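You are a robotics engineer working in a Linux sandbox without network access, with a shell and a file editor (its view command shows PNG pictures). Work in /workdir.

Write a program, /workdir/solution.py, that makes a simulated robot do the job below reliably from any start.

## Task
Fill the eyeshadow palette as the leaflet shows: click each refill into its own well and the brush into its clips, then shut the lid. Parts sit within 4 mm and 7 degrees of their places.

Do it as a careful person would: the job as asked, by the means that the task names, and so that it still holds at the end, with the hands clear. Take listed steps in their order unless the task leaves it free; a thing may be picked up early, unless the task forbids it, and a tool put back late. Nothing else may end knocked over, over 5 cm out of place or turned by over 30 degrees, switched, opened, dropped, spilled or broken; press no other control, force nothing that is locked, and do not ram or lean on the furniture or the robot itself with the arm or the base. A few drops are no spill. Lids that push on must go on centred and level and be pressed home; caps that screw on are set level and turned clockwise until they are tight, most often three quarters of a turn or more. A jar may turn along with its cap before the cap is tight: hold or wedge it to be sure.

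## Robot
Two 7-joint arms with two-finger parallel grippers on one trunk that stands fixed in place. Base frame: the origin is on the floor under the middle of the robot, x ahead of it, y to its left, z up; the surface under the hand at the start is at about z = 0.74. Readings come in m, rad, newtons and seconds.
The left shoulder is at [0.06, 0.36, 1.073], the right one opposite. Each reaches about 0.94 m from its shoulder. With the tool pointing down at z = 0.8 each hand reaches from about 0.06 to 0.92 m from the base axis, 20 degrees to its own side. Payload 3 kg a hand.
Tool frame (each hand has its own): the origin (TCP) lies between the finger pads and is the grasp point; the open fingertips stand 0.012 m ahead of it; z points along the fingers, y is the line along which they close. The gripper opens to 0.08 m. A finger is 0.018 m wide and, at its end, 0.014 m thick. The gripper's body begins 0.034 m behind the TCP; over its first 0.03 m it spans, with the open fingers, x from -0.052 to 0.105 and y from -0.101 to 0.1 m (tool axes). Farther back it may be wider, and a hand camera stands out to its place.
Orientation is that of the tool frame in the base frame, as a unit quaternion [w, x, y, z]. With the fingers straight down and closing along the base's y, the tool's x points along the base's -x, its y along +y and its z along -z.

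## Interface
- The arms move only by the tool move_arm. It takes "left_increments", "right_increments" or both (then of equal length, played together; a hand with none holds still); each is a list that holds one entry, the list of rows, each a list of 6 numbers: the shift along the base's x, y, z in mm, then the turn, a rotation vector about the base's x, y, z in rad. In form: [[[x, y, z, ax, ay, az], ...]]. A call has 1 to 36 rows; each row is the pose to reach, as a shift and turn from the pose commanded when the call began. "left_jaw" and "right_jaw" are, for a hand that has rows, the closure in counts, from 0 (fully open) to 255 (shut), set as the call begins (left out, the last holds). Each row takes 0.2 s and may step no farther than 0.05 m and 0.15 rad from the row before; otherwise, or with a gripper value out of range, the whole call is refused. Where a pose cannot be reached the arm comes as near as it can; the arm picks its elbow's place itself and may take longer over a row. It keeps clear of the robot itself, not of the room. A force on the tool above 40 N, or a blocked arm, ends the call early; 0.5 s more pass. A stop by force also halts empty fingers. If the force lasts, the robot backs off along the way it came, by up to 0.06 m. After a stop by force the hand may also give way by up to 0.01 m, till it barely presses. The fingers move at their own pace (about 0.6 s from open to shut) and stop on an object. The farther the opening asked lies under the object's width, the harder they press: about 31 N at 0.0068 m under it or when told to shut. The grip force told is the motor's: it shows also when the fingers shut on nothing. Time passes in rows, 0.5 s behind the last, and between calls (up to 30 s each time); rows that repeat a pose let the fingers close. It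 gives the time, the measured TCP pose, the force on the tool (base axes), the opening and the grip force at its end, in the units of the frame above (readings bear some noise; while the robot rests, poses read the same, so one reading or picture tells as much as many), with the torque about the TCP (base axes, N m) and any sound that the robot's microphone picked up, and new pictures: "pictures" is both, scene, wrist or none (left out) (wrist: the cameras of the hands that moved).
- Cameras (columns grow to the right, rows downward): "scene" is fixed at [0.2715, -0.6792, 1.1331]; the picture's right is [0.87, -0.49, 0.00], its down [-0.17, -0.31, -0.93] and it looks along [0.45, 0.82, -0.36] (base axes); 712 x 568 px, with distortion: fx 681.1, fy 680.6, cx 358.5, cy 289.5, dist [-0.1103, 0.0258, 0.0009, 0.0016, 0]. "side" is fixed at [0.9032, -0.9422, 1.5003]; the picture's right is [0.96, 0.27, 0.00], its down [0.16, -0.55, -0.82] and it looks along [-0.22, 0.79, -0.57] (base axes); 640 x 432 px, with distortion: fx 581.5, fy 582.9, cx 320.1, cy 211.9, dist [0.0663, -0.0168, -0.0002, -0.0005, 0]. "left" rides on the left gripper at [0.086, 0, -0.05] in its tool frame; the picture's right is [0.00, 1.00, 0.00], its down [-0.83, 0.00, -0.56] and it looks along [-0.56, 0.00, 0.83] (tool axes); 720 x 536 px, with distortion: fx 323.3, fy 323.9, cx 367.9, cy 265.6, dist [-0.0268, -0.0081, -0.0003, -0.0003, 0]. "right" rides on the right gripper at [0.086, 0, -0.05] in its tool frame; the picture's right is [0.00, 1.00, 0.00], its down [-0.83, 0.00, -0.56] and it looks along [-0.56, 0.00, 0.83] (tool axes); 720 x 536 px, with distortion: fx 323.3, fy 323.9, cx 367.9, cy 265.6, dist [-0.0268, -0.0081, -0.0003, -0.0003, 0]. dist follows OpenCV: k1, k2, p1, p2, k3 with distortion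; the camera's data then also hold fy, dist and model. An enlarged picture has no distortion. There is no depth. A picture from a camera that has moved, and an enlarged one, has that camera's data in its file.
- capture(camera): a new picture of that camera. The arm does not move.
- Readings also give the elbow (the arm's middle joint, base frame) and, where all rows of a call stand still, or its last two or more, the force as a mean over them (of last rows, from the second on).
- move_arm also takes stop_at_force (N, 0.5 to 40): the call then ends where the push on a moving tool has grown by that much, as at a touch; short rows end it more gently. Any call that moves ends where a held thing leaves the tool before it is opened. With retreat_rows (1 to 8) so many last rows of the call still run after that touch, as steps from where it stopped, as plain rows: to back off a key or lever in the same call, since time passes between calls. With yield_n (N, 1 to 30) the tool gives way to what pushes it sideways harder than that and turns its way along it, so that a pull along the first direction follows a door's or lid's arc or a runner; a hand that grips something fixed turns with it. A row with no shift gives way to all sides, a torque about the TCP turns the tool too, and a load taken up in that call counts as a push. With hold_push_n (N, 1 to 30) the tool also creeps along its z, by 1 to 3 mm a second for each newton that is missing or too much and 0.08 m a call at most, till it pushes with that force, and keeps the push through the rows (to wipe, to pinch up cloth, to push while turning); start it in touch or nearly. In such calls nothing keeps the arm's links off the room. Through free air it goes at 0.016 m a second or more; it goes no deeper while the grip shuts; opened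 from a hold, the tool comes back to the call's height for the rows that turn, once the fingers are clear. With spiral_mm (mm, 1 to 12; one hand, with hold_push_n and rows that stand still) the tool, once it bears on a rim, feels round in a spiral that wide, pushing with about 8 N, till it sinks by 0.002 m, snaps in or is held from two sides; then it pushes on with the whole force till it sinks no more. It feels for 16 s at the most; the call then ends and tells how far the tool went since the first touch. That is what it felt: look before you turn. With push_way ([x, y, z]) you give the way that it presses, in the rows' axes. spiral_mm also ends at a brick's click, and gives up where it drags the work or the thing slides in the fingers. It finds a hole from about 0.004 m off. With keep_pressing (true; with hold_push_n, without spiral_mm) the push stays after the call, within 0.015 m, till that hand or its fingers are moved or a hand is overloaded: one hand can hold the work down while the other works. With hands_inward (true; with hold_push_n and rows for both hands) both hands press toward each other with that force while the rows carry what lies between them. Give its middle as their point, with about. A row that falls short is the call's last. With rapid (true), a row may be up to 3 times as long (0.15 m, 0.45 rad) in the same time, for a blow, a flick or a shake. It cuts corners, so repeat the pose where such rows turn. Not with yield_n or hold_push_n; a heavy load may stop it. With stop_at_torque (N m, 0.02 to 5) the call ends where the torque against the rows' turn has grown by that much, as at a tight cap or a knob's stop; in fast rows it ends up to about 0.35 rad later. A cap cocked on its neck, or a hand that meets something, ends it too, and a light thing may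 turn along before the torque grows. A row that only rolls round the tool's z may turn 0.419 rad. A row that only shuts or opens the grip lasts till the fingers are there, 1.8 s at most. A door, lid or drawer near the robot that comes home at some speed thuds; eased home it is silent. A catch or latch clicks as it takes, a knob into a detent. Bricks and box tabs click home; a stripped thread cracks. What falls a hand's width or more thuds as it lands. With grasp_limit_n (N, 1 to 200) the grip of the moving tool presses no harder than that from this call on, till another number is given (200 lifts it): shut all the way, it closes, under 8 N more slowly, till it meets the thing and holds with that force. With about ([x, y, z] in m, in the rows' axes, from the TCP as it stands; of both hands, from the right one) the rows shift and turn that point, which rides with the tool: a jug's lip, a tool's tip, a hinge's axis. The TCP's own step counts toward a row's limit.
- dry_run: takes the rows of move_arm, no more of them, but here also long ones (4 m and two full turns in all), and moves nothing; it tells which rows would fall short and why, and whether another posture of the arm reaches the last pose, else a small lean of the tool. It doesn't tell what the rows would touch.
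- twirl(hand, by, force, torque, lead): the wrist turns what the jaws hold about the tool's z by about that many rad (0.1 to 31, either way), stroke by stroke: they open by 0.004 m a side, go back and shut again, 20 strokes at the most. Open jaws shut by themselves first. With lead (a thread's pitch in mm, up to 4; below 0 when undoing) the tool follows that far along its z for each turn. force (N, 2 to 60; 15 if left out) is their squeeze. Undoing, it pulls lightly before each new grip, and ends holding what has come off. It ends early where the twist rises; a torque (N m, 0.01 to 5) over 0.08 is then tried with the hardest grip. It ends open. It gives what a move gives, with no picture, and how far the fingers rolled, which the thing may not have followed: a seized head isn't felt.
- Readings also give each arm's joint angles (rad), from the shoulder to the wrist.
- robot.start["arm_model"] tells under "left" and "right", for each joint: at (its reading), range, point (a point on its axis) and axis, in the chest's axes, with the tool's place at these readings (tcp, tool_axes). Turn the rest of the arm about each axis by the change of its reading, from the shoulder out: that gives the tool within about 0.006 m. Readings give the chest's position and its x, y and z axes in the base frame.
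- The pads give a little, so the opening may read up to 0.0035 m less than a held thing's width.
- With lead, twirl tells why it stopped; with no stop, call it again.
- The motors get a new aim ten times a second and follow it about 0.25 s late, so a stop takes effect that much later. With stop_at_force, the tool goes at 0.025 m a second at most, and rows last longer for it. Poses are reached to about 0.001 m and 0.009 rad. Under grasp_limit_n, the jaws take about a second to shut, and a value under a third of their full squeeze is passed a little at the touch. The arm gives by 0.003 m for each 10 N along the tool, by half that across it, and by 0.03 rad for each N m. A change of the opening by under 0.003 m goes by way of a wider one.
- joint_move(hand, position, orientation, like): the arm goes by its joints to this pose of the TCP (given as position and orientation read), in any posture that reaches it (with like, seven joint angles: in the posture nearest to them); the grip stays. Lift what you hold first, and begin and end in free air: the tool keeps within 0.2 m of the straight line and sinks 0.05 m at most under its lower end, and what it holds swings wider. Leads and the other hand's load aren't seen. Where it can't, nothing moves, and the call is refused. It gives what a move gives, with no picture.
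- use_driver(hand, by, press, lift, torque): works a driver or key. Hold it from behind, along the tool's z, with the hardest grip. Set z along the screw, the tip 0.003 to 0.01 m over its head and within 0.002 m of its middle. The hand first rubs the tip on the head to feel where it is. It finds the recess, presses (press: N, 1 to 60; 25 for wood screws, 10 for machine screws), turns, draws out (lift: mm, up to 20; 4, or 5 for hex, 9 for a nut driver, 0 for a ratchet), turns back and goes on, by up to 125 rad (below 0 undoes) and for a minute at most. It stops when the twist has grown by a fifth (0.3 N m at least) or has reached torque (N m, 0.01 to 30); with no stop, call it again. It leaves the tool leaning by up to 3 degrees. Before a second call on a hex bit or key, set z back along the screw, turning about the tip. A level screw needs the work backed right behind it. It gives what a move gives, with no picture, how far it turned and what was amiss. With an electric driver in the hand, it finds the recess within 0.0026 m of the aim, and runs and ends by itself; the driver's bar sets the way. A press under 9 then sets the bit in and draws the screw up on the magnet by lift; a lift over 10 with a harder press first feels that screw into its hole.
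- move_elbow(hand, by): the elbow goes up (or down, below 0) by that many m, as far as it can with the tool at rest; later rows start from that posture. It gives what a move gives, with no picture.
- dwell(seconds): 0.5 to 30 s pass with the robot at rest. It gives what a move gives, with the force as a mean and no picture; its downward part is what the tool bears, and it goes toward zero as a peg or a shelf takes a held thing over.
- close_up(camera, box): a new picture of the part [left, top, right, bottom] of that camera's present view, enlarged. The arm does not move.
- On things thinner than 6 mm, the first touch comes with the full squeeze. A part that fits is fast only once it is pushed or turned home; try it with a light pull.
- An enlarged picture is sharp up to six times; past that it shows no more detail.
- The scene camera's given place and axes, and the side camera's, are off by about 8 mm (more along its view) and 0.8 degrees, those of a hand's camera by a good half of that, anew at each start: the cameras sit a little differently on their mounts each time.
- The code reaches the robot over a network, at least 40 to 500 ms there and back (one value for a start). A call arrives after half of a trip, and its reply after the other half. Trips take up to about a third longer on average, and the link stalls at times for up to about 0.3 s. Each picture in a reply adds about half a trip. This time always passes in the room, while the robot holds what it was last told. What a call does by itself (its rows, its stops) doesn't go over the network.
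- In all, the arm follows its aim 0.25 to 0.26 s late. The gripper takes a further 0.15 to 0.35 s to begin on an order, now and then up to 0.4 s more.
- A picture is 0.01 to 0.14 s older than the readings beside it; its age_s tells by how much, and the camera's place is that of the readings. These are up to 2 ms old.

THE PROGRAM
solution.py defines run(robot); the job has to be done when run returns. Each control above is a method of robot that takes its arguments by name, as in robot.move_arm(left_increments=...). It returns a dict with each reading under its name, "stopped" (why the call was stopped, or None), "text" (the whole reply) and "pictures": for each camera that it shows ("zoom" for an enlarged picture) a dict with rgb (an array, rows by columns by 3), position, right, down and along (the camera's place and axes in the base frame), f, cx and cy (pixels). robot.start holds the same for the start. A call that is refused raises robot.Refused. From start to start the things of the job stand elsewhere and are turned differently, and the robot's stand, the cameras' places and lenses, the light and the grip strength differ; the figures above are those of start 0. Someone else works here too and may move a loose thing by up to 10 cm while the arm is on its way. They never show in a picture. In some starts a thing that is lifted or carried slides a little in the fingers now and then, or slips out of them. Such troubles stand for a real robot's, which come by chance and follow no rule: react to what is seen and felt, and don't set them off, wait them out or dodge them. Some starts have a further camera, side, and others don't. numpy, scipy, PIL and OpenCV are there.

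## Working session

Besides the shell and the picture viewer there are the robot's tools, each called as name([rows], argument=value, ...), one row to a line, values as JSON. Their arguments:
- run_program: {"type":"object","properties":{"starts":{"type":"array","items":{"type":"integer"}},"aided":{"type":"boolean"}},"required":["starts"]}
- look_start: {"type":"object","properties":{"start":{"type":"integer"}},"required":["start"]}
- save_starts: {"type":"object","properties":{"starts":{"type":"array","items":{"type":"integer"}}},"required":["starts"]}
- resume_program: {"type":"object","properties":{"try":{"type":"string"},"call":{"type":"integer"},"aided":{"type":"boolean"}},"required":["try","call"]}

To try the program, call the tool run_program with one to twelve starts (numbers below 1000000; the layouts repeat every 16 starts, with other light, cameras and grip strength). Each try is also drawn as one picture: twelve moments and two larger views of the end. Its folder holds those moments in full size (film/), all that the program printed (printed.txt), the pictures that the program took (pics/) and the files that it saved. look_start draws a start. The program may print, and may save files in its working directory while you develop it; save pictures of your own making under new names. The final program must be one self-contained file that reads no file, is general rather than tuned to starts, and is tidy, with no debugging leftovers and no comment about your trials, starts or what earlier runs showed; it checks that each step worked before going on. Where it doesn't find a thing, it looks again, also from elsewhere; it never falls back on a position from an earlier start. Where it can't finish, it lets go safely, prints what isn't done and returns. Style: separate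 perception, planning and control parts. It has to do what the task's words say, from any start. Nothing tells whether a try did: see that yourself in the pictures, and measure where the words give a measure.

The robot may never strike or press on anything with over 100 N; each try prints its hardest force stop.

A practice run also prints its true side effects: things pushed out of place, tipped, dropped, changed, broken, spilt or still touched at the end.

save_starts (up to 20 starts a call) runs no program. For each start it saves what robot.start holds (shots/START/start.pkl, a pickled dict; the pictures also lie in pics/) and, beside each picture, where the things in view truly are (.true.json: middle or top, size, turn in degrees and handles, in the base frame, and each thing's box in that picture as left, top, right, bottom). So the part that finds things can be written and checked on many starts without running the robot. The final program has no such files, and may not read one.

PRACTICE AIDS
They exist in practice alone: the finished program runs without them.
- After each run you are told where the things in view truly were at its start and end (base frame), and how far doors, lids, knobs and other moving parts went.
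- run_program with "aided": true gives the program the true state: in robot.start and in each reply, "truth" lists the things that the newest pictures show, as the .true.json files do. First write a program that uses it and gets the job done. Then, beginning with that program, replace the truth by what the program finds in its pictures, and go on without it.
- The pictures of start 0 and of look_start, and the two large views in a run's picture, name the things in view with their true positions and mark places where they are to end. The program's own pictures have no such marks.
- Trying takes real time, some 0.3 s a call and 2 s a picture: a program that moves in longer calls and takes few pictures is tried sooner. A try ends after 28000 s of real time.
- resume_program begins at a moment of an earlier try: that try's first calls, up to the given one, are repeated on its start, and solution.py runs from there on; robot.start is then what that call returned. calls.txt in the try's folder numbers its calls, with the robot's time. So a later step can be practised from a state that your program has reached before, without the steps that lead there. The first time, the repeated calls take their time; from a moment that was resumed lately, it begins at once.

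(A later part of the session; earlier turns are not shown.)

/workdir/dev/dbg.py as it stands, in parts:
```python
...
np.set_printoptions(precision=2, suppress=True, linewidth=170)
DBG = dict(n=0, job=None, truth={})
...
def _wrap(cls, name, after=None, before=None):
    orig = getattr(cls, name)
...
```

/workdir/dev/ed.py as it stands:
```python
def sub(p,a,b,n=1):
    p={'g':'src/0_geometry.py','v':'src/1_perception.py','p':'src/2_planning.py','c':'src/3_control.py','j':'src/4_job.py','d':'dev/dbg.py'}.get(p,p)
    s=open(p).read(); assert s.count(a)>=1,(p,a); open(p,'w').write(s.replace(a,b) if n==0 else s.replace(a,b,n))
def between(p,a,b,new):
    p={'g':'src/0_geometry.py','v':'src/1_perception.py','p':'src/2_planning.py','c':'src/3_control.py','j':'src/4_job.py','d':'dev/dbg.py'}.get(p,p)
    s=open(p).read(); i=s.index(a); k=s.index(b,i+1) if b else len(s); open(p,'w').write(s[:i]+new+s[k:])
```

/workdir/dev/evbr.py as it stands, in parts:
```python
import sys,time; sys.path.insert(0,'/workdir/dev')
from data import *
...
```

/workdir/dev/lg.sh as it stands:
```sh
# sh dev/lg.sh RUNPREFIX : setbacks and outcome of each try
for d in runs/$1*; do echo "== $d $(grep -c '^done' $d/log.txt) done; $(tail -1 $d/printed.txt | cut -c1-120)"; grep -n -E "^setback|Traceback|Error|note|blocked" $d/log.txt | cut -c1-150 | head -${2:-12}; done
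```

run_program(starts=[21,22,24,25], aided=true)

```text
start 21: the program ran to its end; ended at 420 s after 220 calls; force stops 0; side effects: none; picture: runs/015_start21/film.png
truly, at the start (base frame, m): palette case middle [0.661, -0.056, 0.751], turned -82.0 degrees; cream eyeshadow refill middle [0.695, 0.189, 0.756], turned -74.0 degrees; pink eyeshadow refill middle [0.544, -0.307, 0.747], turned 83.0 degrees; purple eyeshadow refill middle [0.639, 0.073, 0.747], turned -9.0 degrees; orange eyeshadow refill middle [0.683, 0.336, 0.747], turned 109.0 degrees; brown eyeshadow refill middle [0.601, 0.215, 0.747], turned 96.0 degrees; teal eyeshadow refill middle [0.688, -0.398, 0.747], turned -22.0 degrees; eyeshadow brush middle [0.725, -0.286, 0.754], turned 4.0 degrees; brush board middle [0.663, -0.26, 0.75], turned -87.0 degrees; refill board middle [0.695, 0.211, 0.744], turned -87.0 degrees; palette lid middle [0.768, -0.041, 0.797], turned to 125.0 degrees (shut 0.0, open 125.0); palette leaflet middle [0.9, 0.064, 0.873], turned -91.0 degrees
truly, at the end (base frame, m): palette case middle [0.662, -0.056, 0.751], turned -82.0 degrees; cream eyeshadow refill middle [0.688, -0.008, 0.756], turned -81.0 degrees; pink eyeshadow refill middle [0.694, -0.052, 0.756], turned 98.0 degrees; purple eyeshadow refill middle [0.7, -0.095, 0.756], turned -82.0 degrees; orange eyeshadow refill middle [0.64, -0.015, 0.756], turned 98.0 degrees; brown eyeshadow refill middle [0.647, -0.058, 0.756], turned 98.0 degrees; teal eyeshadow refill middle [0.653, -0.102, 0.756], turned -82.0 degrees; eyeshadow brush middle [0.617, -0.062, 0.761], turned -82.0 degrees
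truly, parts that move: palette lid turns from 0 (shut) to 125 (open) degrees: 125 at the start, 125 to 125 on the way, 125 at the end
5 ] [ 0.2 -0.   0.2] drop 5.3
  aim 141 grip[-0.9 -0.  10.2] p-0.0 miss [ 0.49 -0.37  0.3 ] [ 0.4  0.  -0.4] drop 5.3
  before press [0.37 1.71 0.21]
   call 147 move_arm stopped in row 10 (right hand): F; the commanded ['heard: snap']
  press True 0.7753 [-0.6, 0.0, 0.5]
done: teal
 pick 148 brown left grip[ 0.   0.  14.8] p-0.0 [0.6  0.21 0.76 0.   0.01 0.11] 0.39
  held w 0.0309 [601.5 215.  747.2] tilt 0.3 yaw 96
  aim 158 grip[-0.3  0.3 15.6] p0.2 miss [-0.28 -1.16 18.85] [ 0.4 -0.4 -0. ] drop 5.3
  aim 161 grip[ 0.   0.1 15.4] p-1.2 miss [-0.45 -1.1   0.72] [ 0.4  1.5 -0. ] drop 5.3
  aim 163 grip[ 0.6  0.4 15.7] p-2.2 miss [-0.83  0.56 -0.62] [-0.   1.1  0.2] drop 5.3
  aim 165 grip[ 0.   0.2 15.4] p0.4 miss [-0.25 -1.15  0.68] [-1.8 -0.1  0.1] drop 5.3
  aim 167 grip[-0.   0.2 15.3] p1.0 miss [ 0.28 -0.15 -0.33] [ 0.6 -0.  -0.1] drop 5.3
  before press [0.18 1.67 0.32]
   call 173 move_arm stopped in row 9 (left hand): F; the commanded p ['heard: snap']
  press True 0.7756 [0.0, -1.0, -0.2]
done: brown
 pick 174 orange left grip[ 0.   0.  14.8] p-0.0 [ 0.68  0.34  0.76  0.    0.01 -1.25] 0.39
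  held w 0.031 [683.4 335.4 747. ] tilt 0.8 yaw 19
  aim 184 grip[-0.  -0.4 13.6] p0.7 miss [-0.45  0.23 21.34] [-0.4 -0.8  0.7] drop 6.3
  aim 187 grip[ 0.8 -0.5 13.8] p0.1 miss [-0.45  0.66 -0.4 ] [0.6 0.8 0.2] drop 6.3
  aim 189 grip[ 0.7 -0.5 13.8] p-2.5 miss [ 0.32  0.04 -0.74] [-0.9  2.7  0.3] drop 6.3
  before press [0.66 1.74 0.24]
   call 195 move_arm stopped in row 10 (left hand): F; the commanded  ['heard: snap']
  press True 0.7758 [0.3, 0.4, 0.2]
done: orange
 pick 196 brush right grip[0. 0. 9.] p-0.0 [ 0.72 -0.29  0.76 -0.    0.    3.21] 0.68
  held w 0.0096 [ 724.3 -286.5  753.7] tilt 0.0 yaw 4
  aim 206 grip[ 0.1 -0.1  9. ] p-0.1 miss [ 0.63  1.16 20.32] [-0.1  0.   0.2] drop 6.0
  aim 209 grip[ 0.8 -0.1  9.1] p-0.3 miss [-0.95 -0.96  0.03] [-0.1  0.3  0.3] drop 6.0
  aim 211 grip[-0.1 -0.1  9. ] p-0.2 miss [0.62 0.47 0.2 ] [ 0.3 -0.1 -0.1] drop 6.0
  before press [1.62 0.06 0.27]
   call 217 move_arm stopped in row 9 (right hand): F; the commanded  ['heard: snap']
  press True 0.779 [0.7, 0.8, 0.7]
done: brush
 lid 218 []
setback: no hand can get behind the lid
 lid 218 []
setback: no hand can get behind the lid
 lid 218 []
setback: no hand can get behind the lid
 lid 218 []
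setback: no hand can get behind the lid
 lid 218 []
setback: no hand can get behind the lid
 lid 218 []
setback: no hand can get behind the lid
not done: shutting the lid

start 22: the program ran to its end; ended at 477 s after 224 calls; force stops 0; side effects: none; picture: runs/015_start22/film.png
truly, at the start (base frame, m): palette case middle [0.626, 0.08, 0.751], turned 103.0 degrees; cream eyeshadow refill middle [0.732, 0.277, 0.756], turned -36.0 degrees; pink eyeshadow refill middle [0.635, -0.244, 0.756], turned -96.0 degrees; purple eyeshadow refill middle [0.74, 0.039, 0.747], turned 178.0 degrees; orange eyeshadow refill middle [0.7, 0.212, 0.756], turned -34.0 degrees; brown eyeshadow refill middle [0.615, 0.259, 0.756], turned 100.0 degrees; teal eyeshadow refill middle [0.735, -0.114, 0.747], turned 89.0 degrees; eyeshadow brush middle [0.714, -0.044, 0.745], turned 9.0 degrees; brush board middle [0.585, -0.198, 0.75], turned -72.0 degrees; palette lid middle [0.521, 0.056, 0.797], turned to 125.0 degrees (shut 0.0, open 125.0); refill board middle [0.672, 0.306, 0.744], turned -84.0 degrees
truly, at the end (base frame, m): palette case middle [0.626, 0.08, 0.751], turned 103.0 degrees; cream eyeshadow refill middle [0.604, 0.03, 0.756], turned -77.0 degrees; pink eyeshadow refill middle [0.594, 0.073, 0.756], turned -77.0 degrees; purple eyeshadow refill middle [0.584, 0.116, 0.756], turned -167.0 degrees; orange eyeshadow refill middle [0.65, 0.041, 0.756], turned -77.0 degrees; brown eyeshadow refill middle [0.641, 0.084, 0.756], turned 103.0 degrees; teal eyeshadow refill middle [0.631, 0.127, 0.756], turned 103.0 degrees; eyeshadow brush middle [0.67, 0.09, 0.761], turned -77.0 degrees; brush board middle [0.585, -0.198, 0.75],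 turned -72.0 degrees
truly, parts that move: palette lid turns from 0 (shut) to 125 (open) degrees: 125 at the start, -0 to 125 on the way, -0 at the end
  aim 122 grip[ 0.3  0.5 15.4] p0.1 miss [-0.57  0.04  0.96] [ 0.3 -0.2 -0.1] drop 5.3
  before press [0.4  1.83 0.03]
   call 128 move_arm stopped in row 9 (left hand): F; the commanded p ['heard: snap']
  press True 0.7755 [-0.3, -0.3, 0.0]
done: cream
 pick 129 teal right grip[ 0.  0. 10.] p-0.0 [ 0.73 -0.11  0.75 -0.    0.    3.13] 0.18
  held w 0.0311 [ 735.3 -114.6  745.8] tilt 0.2 yaw -1
  aim 140 grip[ 0.2  0.1 10.4] p0.8 miss [-1.59  2.04 20.34] [-0.1 -0.4 -0.7] drop 5.3
  aim 143 grip[ 0.2  0.5 10. ] p0.9 miss [0.62 0.63 0.07] [ 0.1  0.2 -0.1] drop 5.3
  aim 145 grip[-0.1  0.2 10.2] p0.8 miss [-0.1   0.15 -0.03] [ 0.1  0.1 -0.1] drop 5.3
  before press [0.32 1.76 0.25]
   call 151 move_arm stopped in row 6 (right hand): F; the commanded  ['heard: snap']
  press True 0.7756 [0.2, -0.2, 0.3]
done: teal
 pick 152 brown left grip[ 0.   0.  14.8] p-0.0 [ 0.61  0.26  0.77 -0.    0.   -2.98] 0.38
  held w 0.0311 [614.9 258.4 755.7] tilt 0.1 yaw 9
  aim 163 grip[ 1.   0.7 15. ] p0.0 miss [-0.96 -0.24 20.98] [ 0.3 -0.  -0.7] drop 5.3
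  aim 166 grip[ 1.7  0.5 15. ] p-1.7 miss [ 0.33 -0.37 -0.24] [-0.1  1.5 -0. ] drop 5.3
  before press [0.4  1.75 0.22]
   call 172 move_arm stopped in row 10 (left hand): F; the commanded  ['heard: snap']
  press True 0.7757 [0.6, 0.4, 1.3]
done: brown
 pick 173 orange left grip[ 0.   0.  14.8] p-0.0 [ 0.7   0.21  0.77  0.    0.   -0.59] 0.4
  held w 0.0311 [701.1 212.2 755.9] tilt 0.2 yaw 146
  aim 182 grip[ 0.4  0.4 13.6] p0.1 miss [-0.2  -0.25 19.93] [-0.4 -0.1  0.3] drop 6.3
  aim 185 grip[ 0.5  0.5 13.8] p-0.1 miss [ 0.15 -0.51  0.38] [ 0.3  0.3 -0.2] drop 6.3
  before press [0.32 2.04 0.17]
   call 191 move_arm stopped in row 11 (left hand): F; the commanded  ['heard: snap']
  press True 0.7756 [0.1, 0.4, 0.7]
done: orange
 pick 192 brush right grip[0. 0. 9.] p-0.0 [ 0.71 -0.04  0.75 -0.    0.    3.29] 0.73
  held w 0.0098 [713.3 -44.  743.8] tilt 0.1 yaw 9
  aim 202 grip[1.  0.7 9.1] p-0.0 miss [-0.47 -0.9  22.14] [-0.2  0.  -0.4] drop 6.0
  aim 205 grip[0.6 1.1 9.1] p-0.2 miss [-0.3   0.26  0.84] [-0.2  0.   1. ] drop 6.0
  before press [ 0.77 -0.06  0.18]
   call 211 move_arm stopped in row 6 (right hand): F; the commanded  ['heard: snap']
  press True 0.779 [0.0, -0.8, 0.3]
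done: brush
 lid 212 [('right', array([ 0.46,  0.04,  0.82,  0.  , -0.  ,  3.36]), array([0.67, 0.09, 0.78]))]
   call 220 move_arm None ['heard: click']
  press True 0.783 [-0.3, 0.4, -0.4]
done: shutting the lid
the palette is filled and shut

start 24: the program ran to its end; ended at 785 s after 310 calls; force stops 0; side effects: none; picture: runs/015_start24/film.png
truly, at the start (base frame, m): palette case middle [0.68, 0.078, 0.751], turned 99.0 degrees; cream eyeshadow refill middle [0.732, 0.424, 0.756], turned 73.0 degrees; pink eyeshadow refill middle [0.751, -0.191, 0.753], turned -90.0 degrees; purple eyeshadow refill middle [0.565, 0.336, 0.747], turned -77.0 degrees; orange eyeshadow refill middle [0.757, 0.261, 0.756], turned 127.0 degrees; brown eyeshadow refill middle [0.561, 0.155, 0.747], turned -113.0 degrees; teal eyeshadow refill middle [0.61, -0.064, 0.753], turned 83.0 degrees; eyeshadow brush middle [0.591, -0.203, 0.754], turned -14.0 degrees; brush board middle [0.673, -0.151, 0.75], turned -104.0 degrees; palette lid middle [0.574, 0.06, 0.797], turned to 125.0 degrees (shut 0.0, open 125.0); refill board middle [0.695, 0.327, 0.744], turned -90.0 degrees
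truly, at the end (base frame, m): palette case middle [0.68, 0.078, 0.751], turned 99.0 degrees; cream eyeshadow refill middle [0.655, 0.029, 0.756], turned 9.0 degrees; pink eyeshadow refill middle [0.648, 0.072, 0.756], turned -81.0 degrees; purple eyeshadow refill middle [0.641, 0.116, 0.756], turned -81.0 degrees; orange eyeshadow refill middle [0.702, 0.037, 0.756], turned 99.0 degrees; brown eyeshadow refill middle [0.695, 0.08, 0.756], turned -81.0 degrees; teal eyeshadow refill middle [0.688, 0.124, 0.756], turned -81.0 degrees; eyeshadow brush middle [0.725, 0.085, 0.761], turned -80.0 degrees
truly, parts that move: palette lid turns from 0 (shut) to 125 (open) degrees: 125 at the start, -0 to 125 on the way, -0 at the end

 pick 193 brown right grip[-1.8  0.  14.2] p40.0 [ 0.55  0.16  0.76 -0.26 -0.67  2.76] 1.38
  held w 0.0313 [560.5 154.6 745.4] tilt 1.0 yaw -23
 lay 204 [ 0.53  0.21  0.76 -0.   -0.7   3.14]
 examine 215 brown 1 [540.3 209.8 746.6] tilt 0.1 yaw 180 [0.54, 0.21, 0.747]
 pick 215 brown left grip[ 0.   0.  14.8] p-0.0 [ 0.54  0.21  0.76  0.    0.   -1.57] 0.41
setback: the brown is no longer where it was
 examine 231 brown 1 [540.5 209.7 746.7] tilt 0.1 yaw -0 [0.54, 0.21, 0.747]
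 pick 231 brown left grip[ 0.   0.  14.8] p-0.0 [ 0.54  0.21  0.76  0.    0.   -1.57] 0.41
  held w 0.0309 [541.  210.9 747.3] tilt 0.6 yaw -0
  aim 241 grip[ 0.2  0.9 14.4] p-2.1 miss [ 0.64 -1.51 17.73] [-0.4  1.9 -1. ] drop 6.3
  aim 244 grip[ 0.6  0.7 14.2] p-2.4 miss [-0.81 -0.25 -0.56] [0.5 0.4 1.4] drop 6.3
  aim 246 grip[-0.   0.7 14.5] p-2.1 miss [ 0.1  -0.67  0.52] [-0.3 -0.5 -0.5] drop 5.8
  before press [0.48 1.77 0.34]
   call 252 move_arm stopped in row 11 (left hand): F; the commanded  ['heard: snap']
  press True 0.7756 [-0.6, -0.6, -0.1]
done: brown
 pick 253 orange left grip[ 0.   0.  14.8] p-0.0 [ 0.76  0.26  0.77  0.    0.01 -2.49] 0.4
  held w 0.0308 [758.1 261.3 755.9] tilt 0.2 yaw 127
  aim 261 grip[-0.1 -0.7 14.6] p0.1 miss [-1.18  0.26 20.22] [-0.1  0.  -0.7] drop 5.3
  aim 264 grip[ 0.2 -0.2 14.6] p0.4 miss [1.28 0.45 0.07] [-0.3 -0.2 -0.1] drop 5.3
  aim 266 grip[ 0.1 -0.1 14.4] p0.4 miss [ 1.13  0.36 -0.14] [0.1 0.  0. ] drop 5.8
  aim 268 grip[ 0.5 -0.2 14.4] p0.4 miss [-0.45  0.22 -0.14] [ 0.2 -0.   0.1] drop 5.8
  before press [0.31 1.9  0.48]
   call 274 move_arm stopped in row 8 (left hand): F; the commanded p ['heard: snap']
  press True 0.7753 [-0.2, 0.2, 0.6]
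done: orange
 pick 275 brush left grip[0. 0. 9.] p-0.0 [ 0.59 -0.2   0.76  0.    0.01 -0.25] 0.89
  held w 0.0094 [ 592.4 -202.2  754. ] tilt 0.2 yaw 166
  aim 286 grip[3.7 0.5 9.5] p-1.9 miss [-3.52  0.85 20.59] [0.3 1.8 0.1] drop 5.5
  aim 289 grip[3.5 0.8 9.5] p-1.6 miss [0.68 0.7  1.  ] [-0.3 -0.5  0.2] drop 5.5
  aim 291 grip[3.3 0.8 9.5] p-1.5 miss [-0.59 -0.51  0.04] [ 0.1 -0.3  0.2] drop 5.5
  before press [1.74 0.05 0.29]
   call 297 move_arm stopped in row 7 (left hand): F; the commanded p ['heard: snap']
  press True 0.7789 [0.0, 1.2, 0.5]
done: brush
 lid 298 [('left', array([ 0.52,  0.05,  0.82,  0.  , -0.  , -2.97]), array([0.73, 0.09, 0.78]))]
   call 306 move_arm None ['heard: click']
  press True 0.7831 [-0.5, -0.4, 0.6]
done: shutting the lid
the palette is filled and shut

start 25: the program ran to its end; ended at 500 s after 225 calls; force stops 0; side effects: none; picture: runs/015_start25/film.png
truly, at the start (base frame, m): palette case middle [0.708, 0.015, 0.751], turned -91.0 degrees; cream eyeshadow refill middle [0.594, -0.147, 0.747], turned -134.0 degrees; pink eyeshadow refill middle [0.511, -0.129, 0.747], turned 79.0 degrees; purple eyeshadow refill middle [0.706, 0.333, 0.756], turned 156.0 degrees; orange eyeshadow refill middle [0.759, 0.145, 0.752], turned -48.0 degrees; brown eyeshadow refill middle [0.597, 0.084, 0.747], turned -10.0 degrees; teal eyeshadow refill middle [0.697, -0.167, 0.756], turned 11.0 degrees; eyeshadow brush middle [0.74, -0.294, 0.754], turned 98.0 degrees; refill board middle [0.704, 0.258, 0.744], turned -112.0 degrees; brush board middle [0.737, -0.262, 0.75], turned -92.0 degrees; palette lid middle [0.816, 0.013, 0.797], turned to 125.0 degrees (shut 0.0, open 125.0); palette leaflet middle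 [0.94, 0.124, 0.873], turned -95.0 degrees
truly, at the end (base frame, m): palette case middle [0.708, 0.015, 0.751], turned -91.0 degrees; cream eyeshadow refill middle [0.742, 0.059, 0.756], turned -91.0 degrees; pink eyeshadow refill middle [0.741, 0.015, 0.756], turned 89.0 degrees; purple eyeshadow refill middle [0.741, -0.029, 0.756], turned 179.0 degrees; orange eyeshadow refill middle [0.694, 0.059, 0.756], turned -91.0 degrees; brown eyeshadow refill middle [0.693, 0.016, 0.756], turned -1.0 degrees; teal eyeshadow refill middle [0.693, -0.028, 0.756], turned -1.0 degrees; eyeshadow brush middle [0.663, 0.016, 0.761], turned 89.0 degrees
truly, parts that move: palette lid turns from 0 (shut) to 125 (open) degrees: 125 at the start, 125 to 125 on the way, 125 at the end; pink gift box right lid wing turns from 90 (shut) to 0 (open) degrees: 0 at the start, 0 to 0 on the way, 0 at the end; pink gift box lid turns from 90 (shut) to 0 (open) degrees: 0 at the start, 0 to 0 on the way, 0 at the end
ss True 0.7756 [0.1, -0.4, 0.4]
done: cream
 pick 143 teal right grip[ 0.  0. 10.] p-0.0 [ 0.7  -0.17  0.76  0.    0.    0.19] 0.18
  held w 0.0308 [ 697.2 -166.4  755.1] tilt 0.5 yaw 101
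  aim 152 grip[ 1.4 -0.5 10.9] p-0.2 miss [-1.04 -0.58 21.13] [-0.2  0.3 -0.4] drop 5.3
  aim 155 grip[0.9 0.2 9.6] p-0.2 miss [0.92 0.29 1.49] [-0.1 -0.1  0. ] drop 5.3
  aim 157 grip[0.8 0.2 9.7] p-0.1 miss [ 0.94  0.24 -0.61] [ 0.1 -0.2  0.1] drop 5.3
  aim 159 grip[1.1 0.  9.6] p-0.2 miss [-0.62 -0.04  0.29] [-0.1 -0.1  0. ] drop 5.3
  before press [0.85 0.93 0.61]
   call 165 move_arm stopped in row 6 (right hand): F; the commanded  ['heard: snap']
  press True 0.7758 [0.1, -0.8, 0.7]
done: teal
 pick 166 brown right grip[ 0.   0.  14.8] p-0.0 [ 0.6   0.08  0.76 -0.    0.   -0.17] 0.38
  held w 0.0311 [597.1  84.3 746.5] tilt 0.4 yaw -10
  aim 174 grip[-0.3  0.2 15. ] p-0.2 miss [-0.27 -0.46 19.83] [-0.6  0.4  0.6] drop 5.3
  aim 177 grip[ 0.   0.2 15.2] p-1.9 miss [-0.37 -0.54  0.7 ] [-0.3  1.8 -0.1] drop 5.3
  before press [0.21 1.79 0.66]
   call 183 move_arm stopped in row 8 (right hand): F; the commanded  ['heard: snap']
  press True 0.7756 [0.0, -0.7, 0.2]
done: brown
 pick 184 orange left grip[ 0.5  0.  15.8] p-8.0 [ 0.76  0.14  0.77  0.13  0.16 -0.85] 0.84
  held w 0.0308 [758.3 145.1 752.4] tilt 21.7 yaw 132
  aim 195 grip[ 0.4 -0.1 16.1] p-6.1 miss [-0.76 -0.3  18.11] [-0.2 -1.7  0. ] drop 5.3
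  aim 198 grip[ 0.6 -0.2 16.5] p-6.2 miss [-0.19 -0.15 -0.3 ] [-0.  -0.2  0.3] drop 5.3
  before press [0.2  1.73 0.15]
   call 204 move_arm stopped in row 11 (left hand): F; the commanded  ['heard: snap']
  press True 0.7754 [-0.2, -0.1, 0.3]
done: orange
 pick 205 brush right grip[ 0.  0. 10.] p-0.0 [ 0.74 -0.29  0.76 -0.03  0.01  1.7 ] 0.99
  held w 0.0094 [ 743.4 -292.8  752.7] tilt 1.0 yaw 98
  aim 214 grip[-0.5 -0.1  9.8] p1.2 miss [ 0.46  0.27 20.33] [ 0.3 -1.2 -0.1] drop 5.5
  aim 217 grip[-0.5 -0.2  9.8] p1.3 miss [-0.54  0.33  0.06] [ 0.   0.1 -0. ] drop 5.5
  before press [ 1.05 -0.06  0.11]
   call 223 move_arm stopped in row 8 (right hand): F; the commanded  ['heard: snap']
  press True 0.779 [-0.6, 0.0, -0.1]
done: brush
 lid 224 []
setback: no hand can get behind the lid
 lid 224 []
setback: no hand can get behind the lid
 lid 224 []
setback: no hand can get behind the lid
 lid 224 []
setback: no hand can get behind the lid
 lid 224 []
setback: no hand can get behind the lid
 lid 224 []
setback: no hand can get behind the lid
not done: shutting the lid
```

```bash
cd /workdir; sh dev/lg.sh 015
```

```text
== runs/015_start21 8 done; not done: shutting the lid
80:setback: no hand can get behind the lid
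82:setback: no hand can get behind the lid
84:setback: no hand can get behind the lid
86:setback: no hand can get behind the lid
88:setback: no hand can get behind the lid
90:setback: no hand can get behind the lid
== runs/015_start22 9 done; the palette is filled and shut
27:setback: the right arm fell short
== runs/015_start24 9 done; the palette is filled and shut
43:setback: the left arm was stopped: stopped in row 10 (left hand): the held thing left the tool; the commanded pose is now the measured one
59:setback: the brown is no longer where it was
== runs/015_start25 8 done; not done: shutting the lid
17:setback: the purple did not snap in
22:setback: the purple did not snap in
27:setback: the purple did not snap in
32:setback: the purple did not snap in
89:setback: no hand can get behind the lid
91:setback: no hand can get behind the lid
93:setback: no hand can get behind the lid
95:setback: no hand can get behind the lid
97:setback: no hand can get behind the lid
99:setback: no hand can get behind the lid
```

```bash
cd /workdir && python3 - <<'E'
import sys; sys.path.insert(0,'/workdir/dev')
from ed import *
sub('d',"DBG = dict(n=0, job=None, truth={})\n","""DBG = dict(n=0, job=None, truth={})
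import builtins
def print(*a):
    with open('log.txt', 'a') as f: builtins.print(*a, file=f)
    if str(a[0]).startswith(('not done', 'the palette')): builtins.print(*a)
""")
sub('dev/lg.sh',"$(grep -c '^done' $d/printed.txt)","$(grep -c '^done' $d/log.txt)")
sub('dev/lg.sh','blocked" $d/printed.txt','blocked" $d/log.txt')
sub('dev/lg.sh','untwisted|','')
E
sed -n 10,40p runs/015_start25/printed.txt | cut -c1-130; echo; sed -n 24,31p runs/015_start22/printed.txt | cut -c1-130; echo; sed -n 40,47p runs/015_start24/printed.txt | cut -c1-130
```

```text
 pick 61 purple left grip[ 0.1  0.  13. ] p-8.0 [ 0.71  0.33  0.77 -0.04 -0.16 -0.39] 0.49
  held w 0.0309 [705.7 332.8 756.5] tilt 0.1 yaw -24
  aim 69 grip[ 0.5 -0.6 13.2] p-7.6 miss [-0.65  0.43 18.85] [ 0.  -0.6 -0.5] drop 5.3
  aim 72 grip[ 0.7 -0.9 13.3] p-8.0 miss [-0.36 -0.47 -0.97] [0.  0.4 0.1] drop 5.3
  before press [0.19 1.54 0.95]
  press True 0.7764 [0.0, -0.2, 0.3]
  press True 0.7764 [-0.7, -0.9, 1.0]
setback: the purple did not snap in
 examine 82 purple 1 [740.2 -30.3 757.5] tilt 0.1 yaw -1 [0.74, -0.029, 0.757]
  before press [0.39 1.38 0.11]
  press True 0.7764 [-0.7, 0.2, 0.6]
  press True 0.7763 [-0.2, -0.1, 0.4]
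setback: the purple did not snap in
 examine 89 purple 1 [740.2 -29.9 757.8] tilt 0.1 yaw -1 [0.74, -0.029, 0.757]
  before press [0.23 1.68 0.12]
  press True 0.7762 [-0.3, 0.0, 0.8]
  press True 0.7762 [-0.1, -0.1, 0.8]
setback: the purple did not snap in
 examine 96 purple 1 [740.4 -30.2 757.6] tilt 0.3 yaw -1 [0.74, -0.029, 0.757]
  before press [0.2  1.51 0.3 ]
  press True 0.7761 [-1.3, 0.0, 0.5]
  press True 0.7761 [-0.3, -0.4, 0.4]
setback: the purple did not snap in
 examine 103 purple 1 [740.9 -29.7 757.7] tilt 0.2 yaw -2 [0.741, -0.029, 0.757]
  before press [0.49 1.6  0.78]
   call 106 move_arm stopped in row 14 (left hand): F; the commanded  ['heard: snap']
  press True 0.7766 [0.2, -0.2, 0.4]
done: purple
 pick 107 pink left grip[ 0.   0.  14.8] p-0.0 [ 0.51 -0.13  0.76 -0.   -0.   -0.19] 0.39
  held w 0.031 [ 511.7 -130.3  747.2] tilt 0.2 yaw -11
  aim 115 grip[ 0.8 -0.8 13.2] p-0.2 miss [-1.39 -0.05 20.48] [ 0.5  0.1 -0. ] drop 6.8

  aim 95 grip[ 0.8  0.5 14.4] p0.1 miss [ 0.07 -0.36  1.13] [-0.1  0.   0.1] drop 5.3
  aim 97 grip[ 0.4  0.3 14.6] p0.1 miss [ 0.01 -0.33  1.06] [-0.2 -0.1  0. ] drop 5.3
  aim 99 grip[ 0.5  0.3 14.6] p0.1 miss [ 0.05 -0.32  1.  ] [-0.3 -0.2  0.1] drop 5.3
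setback: the right arm fell short
 examine 103 pink 1 [593.6  72.2 755.9] tilt 0.2 yaw -167 [0.594, 0.073, 0.757]
  before press [0.55 1.44 0.1 ]
   call 106 move_arm stopped in row 5 (right hand): F; the commanded  ['heard: snap']
  press True 0.7757 [0.4, 0.1, 1.1]

done: cream
 pick 143 teal left grip[-3.1  0.  15.7] p40.0 [ 0.61 -0.06  0.77 -0.04  0.28 -0.13] 1.33
   call 152 move_arm stopped in row 10 (left hand): the held thing left the tool; the commanded pose is now the measured  []
setback: the left arm was stopped: stopped in row 10 (left hand): the held thing left the tool; the commanded pose is now the meas
 examine 164 teal 1 [598.  -66.9 746. ] tilt 0.1 yaw -14 [0.598, -0.067, 0.747]
 pick 164 teal right grip[-1.3  0.  16.7] p16.0 [ 0.6  -0.07  0.76  0.07  0.27 -0.25] 1.13
  held w 0.0308 [598.6 -67.9 745.7] tilt 0.2 yaw -14
  aim 178 grip[-1.8  1.  19.3] p18.9 miss [-1.04 -0.5  18.93] [-0.7 -2.8 -0.2] drop 5.3
```

```bash
cd /workdir; wc -l src/*.py dev/dbg.py; cat mk.sh; cat src/0_geometry.py
```

```text
  197 src/0_geometry.py
  588 src/1_perception.py
  398 src/2_planning.py
  126 src/3_control.py
  371 src/4_job.py
   47 dev/dbg.py
 1727 total
cat src/[0-9]_*.py > build.py
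[ "$1" = s ] && cp build.py solution.py
[ "$1" = d ] && cat build.py dev/dbg.py > solution.py
true
"""Fill an eyeshadow palette as its leaflet shows: six refills, the brush, then the lid.

The parts of this file: geometry and the shapes of things, perception (pictures to poses),
planning (poses to paths), control (paths to calls of the robot) and the job itself.
"""
import itertools
from collections import namedtuple

import cv2
import numpy as np
from scipy.spatial.transform import Rotation

# ======================================================================================
# Geometry.  A pose is a 4 x 4 matrix in the base frame; lengths are in m, angles in rad.
# ======================================================================================

MM = 0.001
DEG = np.pi / 180
UP = np.array([0.0, 0.0, 1.0])


def frame(position=(0, 0, 0), axes=np.eye(3)):
    pose = np.eye(4)
    pose[:3, :3], pose[:3, 3] = axes, position
    return pose


def shift(x=0.0, y=0.0, z=0.0):
    return frame((x, y, z))


def turn(x=0.0, y=0.0, z=0.0):
    return frame(axes=Rotation.from_rotvec((x, y, z)).as_matrix())


def twist(six):
    """The pose made of a shift and a rotation vector."""
    return frame(six[:3], Rotation.from_rotvec(six[3:]).as_matrix())


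def level(x, y, z, yaw):
    return shift(x, y, z) @ turn(z=yaw)


def inverse(pose):
    return frame(-pose[:3, :3].T @ pose[:3, 3], pose[:3, :3].T)


def apply(pose, points):
    return np.asarray(points, float) @ pose[:3, :3].T + pose[:3, 3]


def origin(pose):
    return pose[:3, 3].copy()


def yaw_of(pose):
    return np.arctan2(pose[1, 0], pose[0, 0])


def rotation_vector(axes):
    return Rotation.from_matrix(axes).as_rotvec()


def length(vectors):
    return np.linalg.norm(vectors, axis=-1)


def unit(vectors):
    return vectors / np.maximum(length(vectors), 1e-12)[..., None]


def wrapped(angle, period=2 * np.pi):
    return (angle + period / 2) % period - period / 2


def angle_between(a, b):
    return np.arccos(np.clip(unit(a) @ unit(b), -1, 1))


Box = namedtuple("Box", "pose half")
CORNERS = np.array(list(itertools.product((-1, 1), repeat=3)), float)


def box(x, y, z, pose=np.eye(4)):
    """The box that spans these ranges (in mm) along the axes of the pose."""
    spans = np.array([x, y, z]) * MM
    return Box(pose @ frame(spans.mean(1)), np.abs(spans[:, 1] - spans[:, 0]) / 2)


def placed(pose, boxes):
    return [Box(pose @ b.pose, b.half) for b in boxes]


def grown(boxes, by):
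    return [Box(b.pose, b.half + by) for b in boxes]


def blocked(eye, points, boxes):
    """Which of the points the boxes hide from the eye."""
    hidden = np.zeros(points.shape[:-1], bool)
    for b in boxes:
        start = apply(inverse(b.pose), eye)
        rays = (points - eye) @ b.pose[:3, :3] + 1e-12
        low, high = (-b.half - start) / rays, (b.half - start) / rays
        enters, leaves = np.minimum(low, high).max(-1), np.maximum(low, high).min(-1)
        hidden |= (enters < leaves) & (enters < 1) & (leaves > 0)
    return hidden


def separation(poses_a, half_a, poses_b, half_b):
    """The gap between pairs of boxes, by separating axes; below zero where they overlap."""
    a, b = poses_a[:, :3, :3].transpose(0, 2, 1), poses_b[:, :3, :3].transpose(0, 2, 1)
    crossed = np.cross(a[:, :, None], b[:, None]).reshape(-1, 9, 3)
    axes = np.concatenate([a, b, unit(crossed + 1e-7)], 1)
    apart = np.abs(axes @ (poses_b[:, :3, 3] - poses_a[:, :3, 3])[..., None])
    extent = (np.abs(axes @ poses_a[:, :3, :3]) @ half_a[..., None]
              + np.abs(axes @ poses_b[:, :3, :3]) @ half_b[..., None])
    return (apart - extent).max((1, 2))


# ======================================================================================
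# Shapes.  The case's frame lies in the middle of its top, with x toward the hinge.
# ======================================================================================

TABLE_HEIGHT, NEAREST_WALL = 0.74, 0.57
CASE_HALF = np.array([60.0, 70.0]) * MM
CASE_HEIGHT = 14 * MM
WELL_HALF = 16.48 * MM
WELL_DEPTH = 5 * MM
WELLS = {"purple": (33, -44), "pink": (33, 0), "cream": (33, 44),      # in the leaflet's order
         "teal": (-15, -44), "brown": (-15, 0), "orange": (-15, 44)}
BRUSH = "brush"
PARTS = (*WELLS, BRUSH)
CLIP_LINE, CLIP_SPREAD, CLIP_TOP, CLIP_SEAT = -45 * MM, 26 * MM, 9 * MM, 7 * MM
HINGE = 61 * MM
LID_OPEN, LID_LENGTH, LID_THICKNESS = 125 * DEG, 121.5 * MM, 17.4 * MM
REFILL_HALF = np.array([16.0, 16.0, 7.0]) * MM
RING_HALF, REFILL_ROUNDING = 13.75 * MM, 1.25 * MM
BRUSH_RADIUS, HANDLE_HALF, BRUSH_HALF = 5.2 * MM, 31.8 * MM, 58 * MM
BOARD_HALF, BOARD_HEIGHT = np.array([100.0, 75.0]) * MM, 9 * MM
LEAFLET_HALF_WIDTH, LEAFLET_SLOPE, LEAFLET_LEAN = 210 * MM, 297 * MM, 27 * DEG
FINGERTIP = 12 * MM


def seat_of(name):
    """Where a part ends, in the case's frame."""
    if name == BRUSH:
        return level(CLIP_LINE, 0, CLIP_SEAT, np.pi / 2)
    return shift(*np.array(WELLS[name]) * MM, REFILL_HALF[2] - WELL_DEPTH)


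def part_box(name):
    half = np.array([BRUSH_HALF, BRUSH_RADIUS, BRUSH_RADIUS]) if name == BRUSH else REFILL_HALF
    return Box(np.eye(4), half)


def case_boxes(case):
    clips = [box((-54, -36), (side * 23, side * 29), (0, 9), case) for side in (-1, 1)]
    return [box((-60, 60), (-70, 70), (-14, 0), case)] + clips


def lid_frame(case, angle):
    """On the hinge; the lid reaches along -x, and z points out of its outer face."""
    return case @ shift(HINGE) @ turn(y=angle)


def lid_box(case, angle):
    return box((-LID_LENGTH / MM, 2), (-70, 70), (0, LID_THICKNESS / MM), lid_frame(case, angle))


def leaflet_face(leaflet):
    """From the middle of the leaflet's foot: z runs up its face, x into it."""
    return leaflet @ turn(y=LEAFLET_LEAN)


def leaflet_boxes(leaflet):
    return [box((0, 5), (-210, 210), (0, 297), leaflet_face(leaflet)),
            box((0, 195), (-210, 210), (0, 4), leaflet),
            box((100, 195), (-210, 210), (0, 190), leaflet)]


def finger_boxes(opening):
    """The two fingertips and then the two shanks, in the tool's frame."""
    inner = opening / MM / 2
    tips = [box((-9, 9), (s * inner, s * (inner + 14.5)), (-7, 12)) for s in (-1, 1)]
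    shanks = [box((-10.5, 10.5), (s * (inner + 5), s * (inner + 26)), (-34, -7)) for s in (-1, 1)]
    return tips + shanks


HAND_BOXES = [box((-20, 20), (-102, 102), (-60, -34)),                      # body
              box((-29, 29), (-104, 104), (-108, -60)),
              box((-53, -25), (-22, 22), (-84, -46)),                       # block
              box((-17, 17), (-15, 15), (-34, 4), shift(86 * MM, 0, -50 * MM) @ turn(y=-34 * DEG)),
              box((25, 85), (-7, 7), (-100, -66)),                          # camera and its strut
              box((-45, 45), (-90, 100), (-155, -108)),                     # last link
              box((-45, 45), (-45, 45), (-260, -155))]
```

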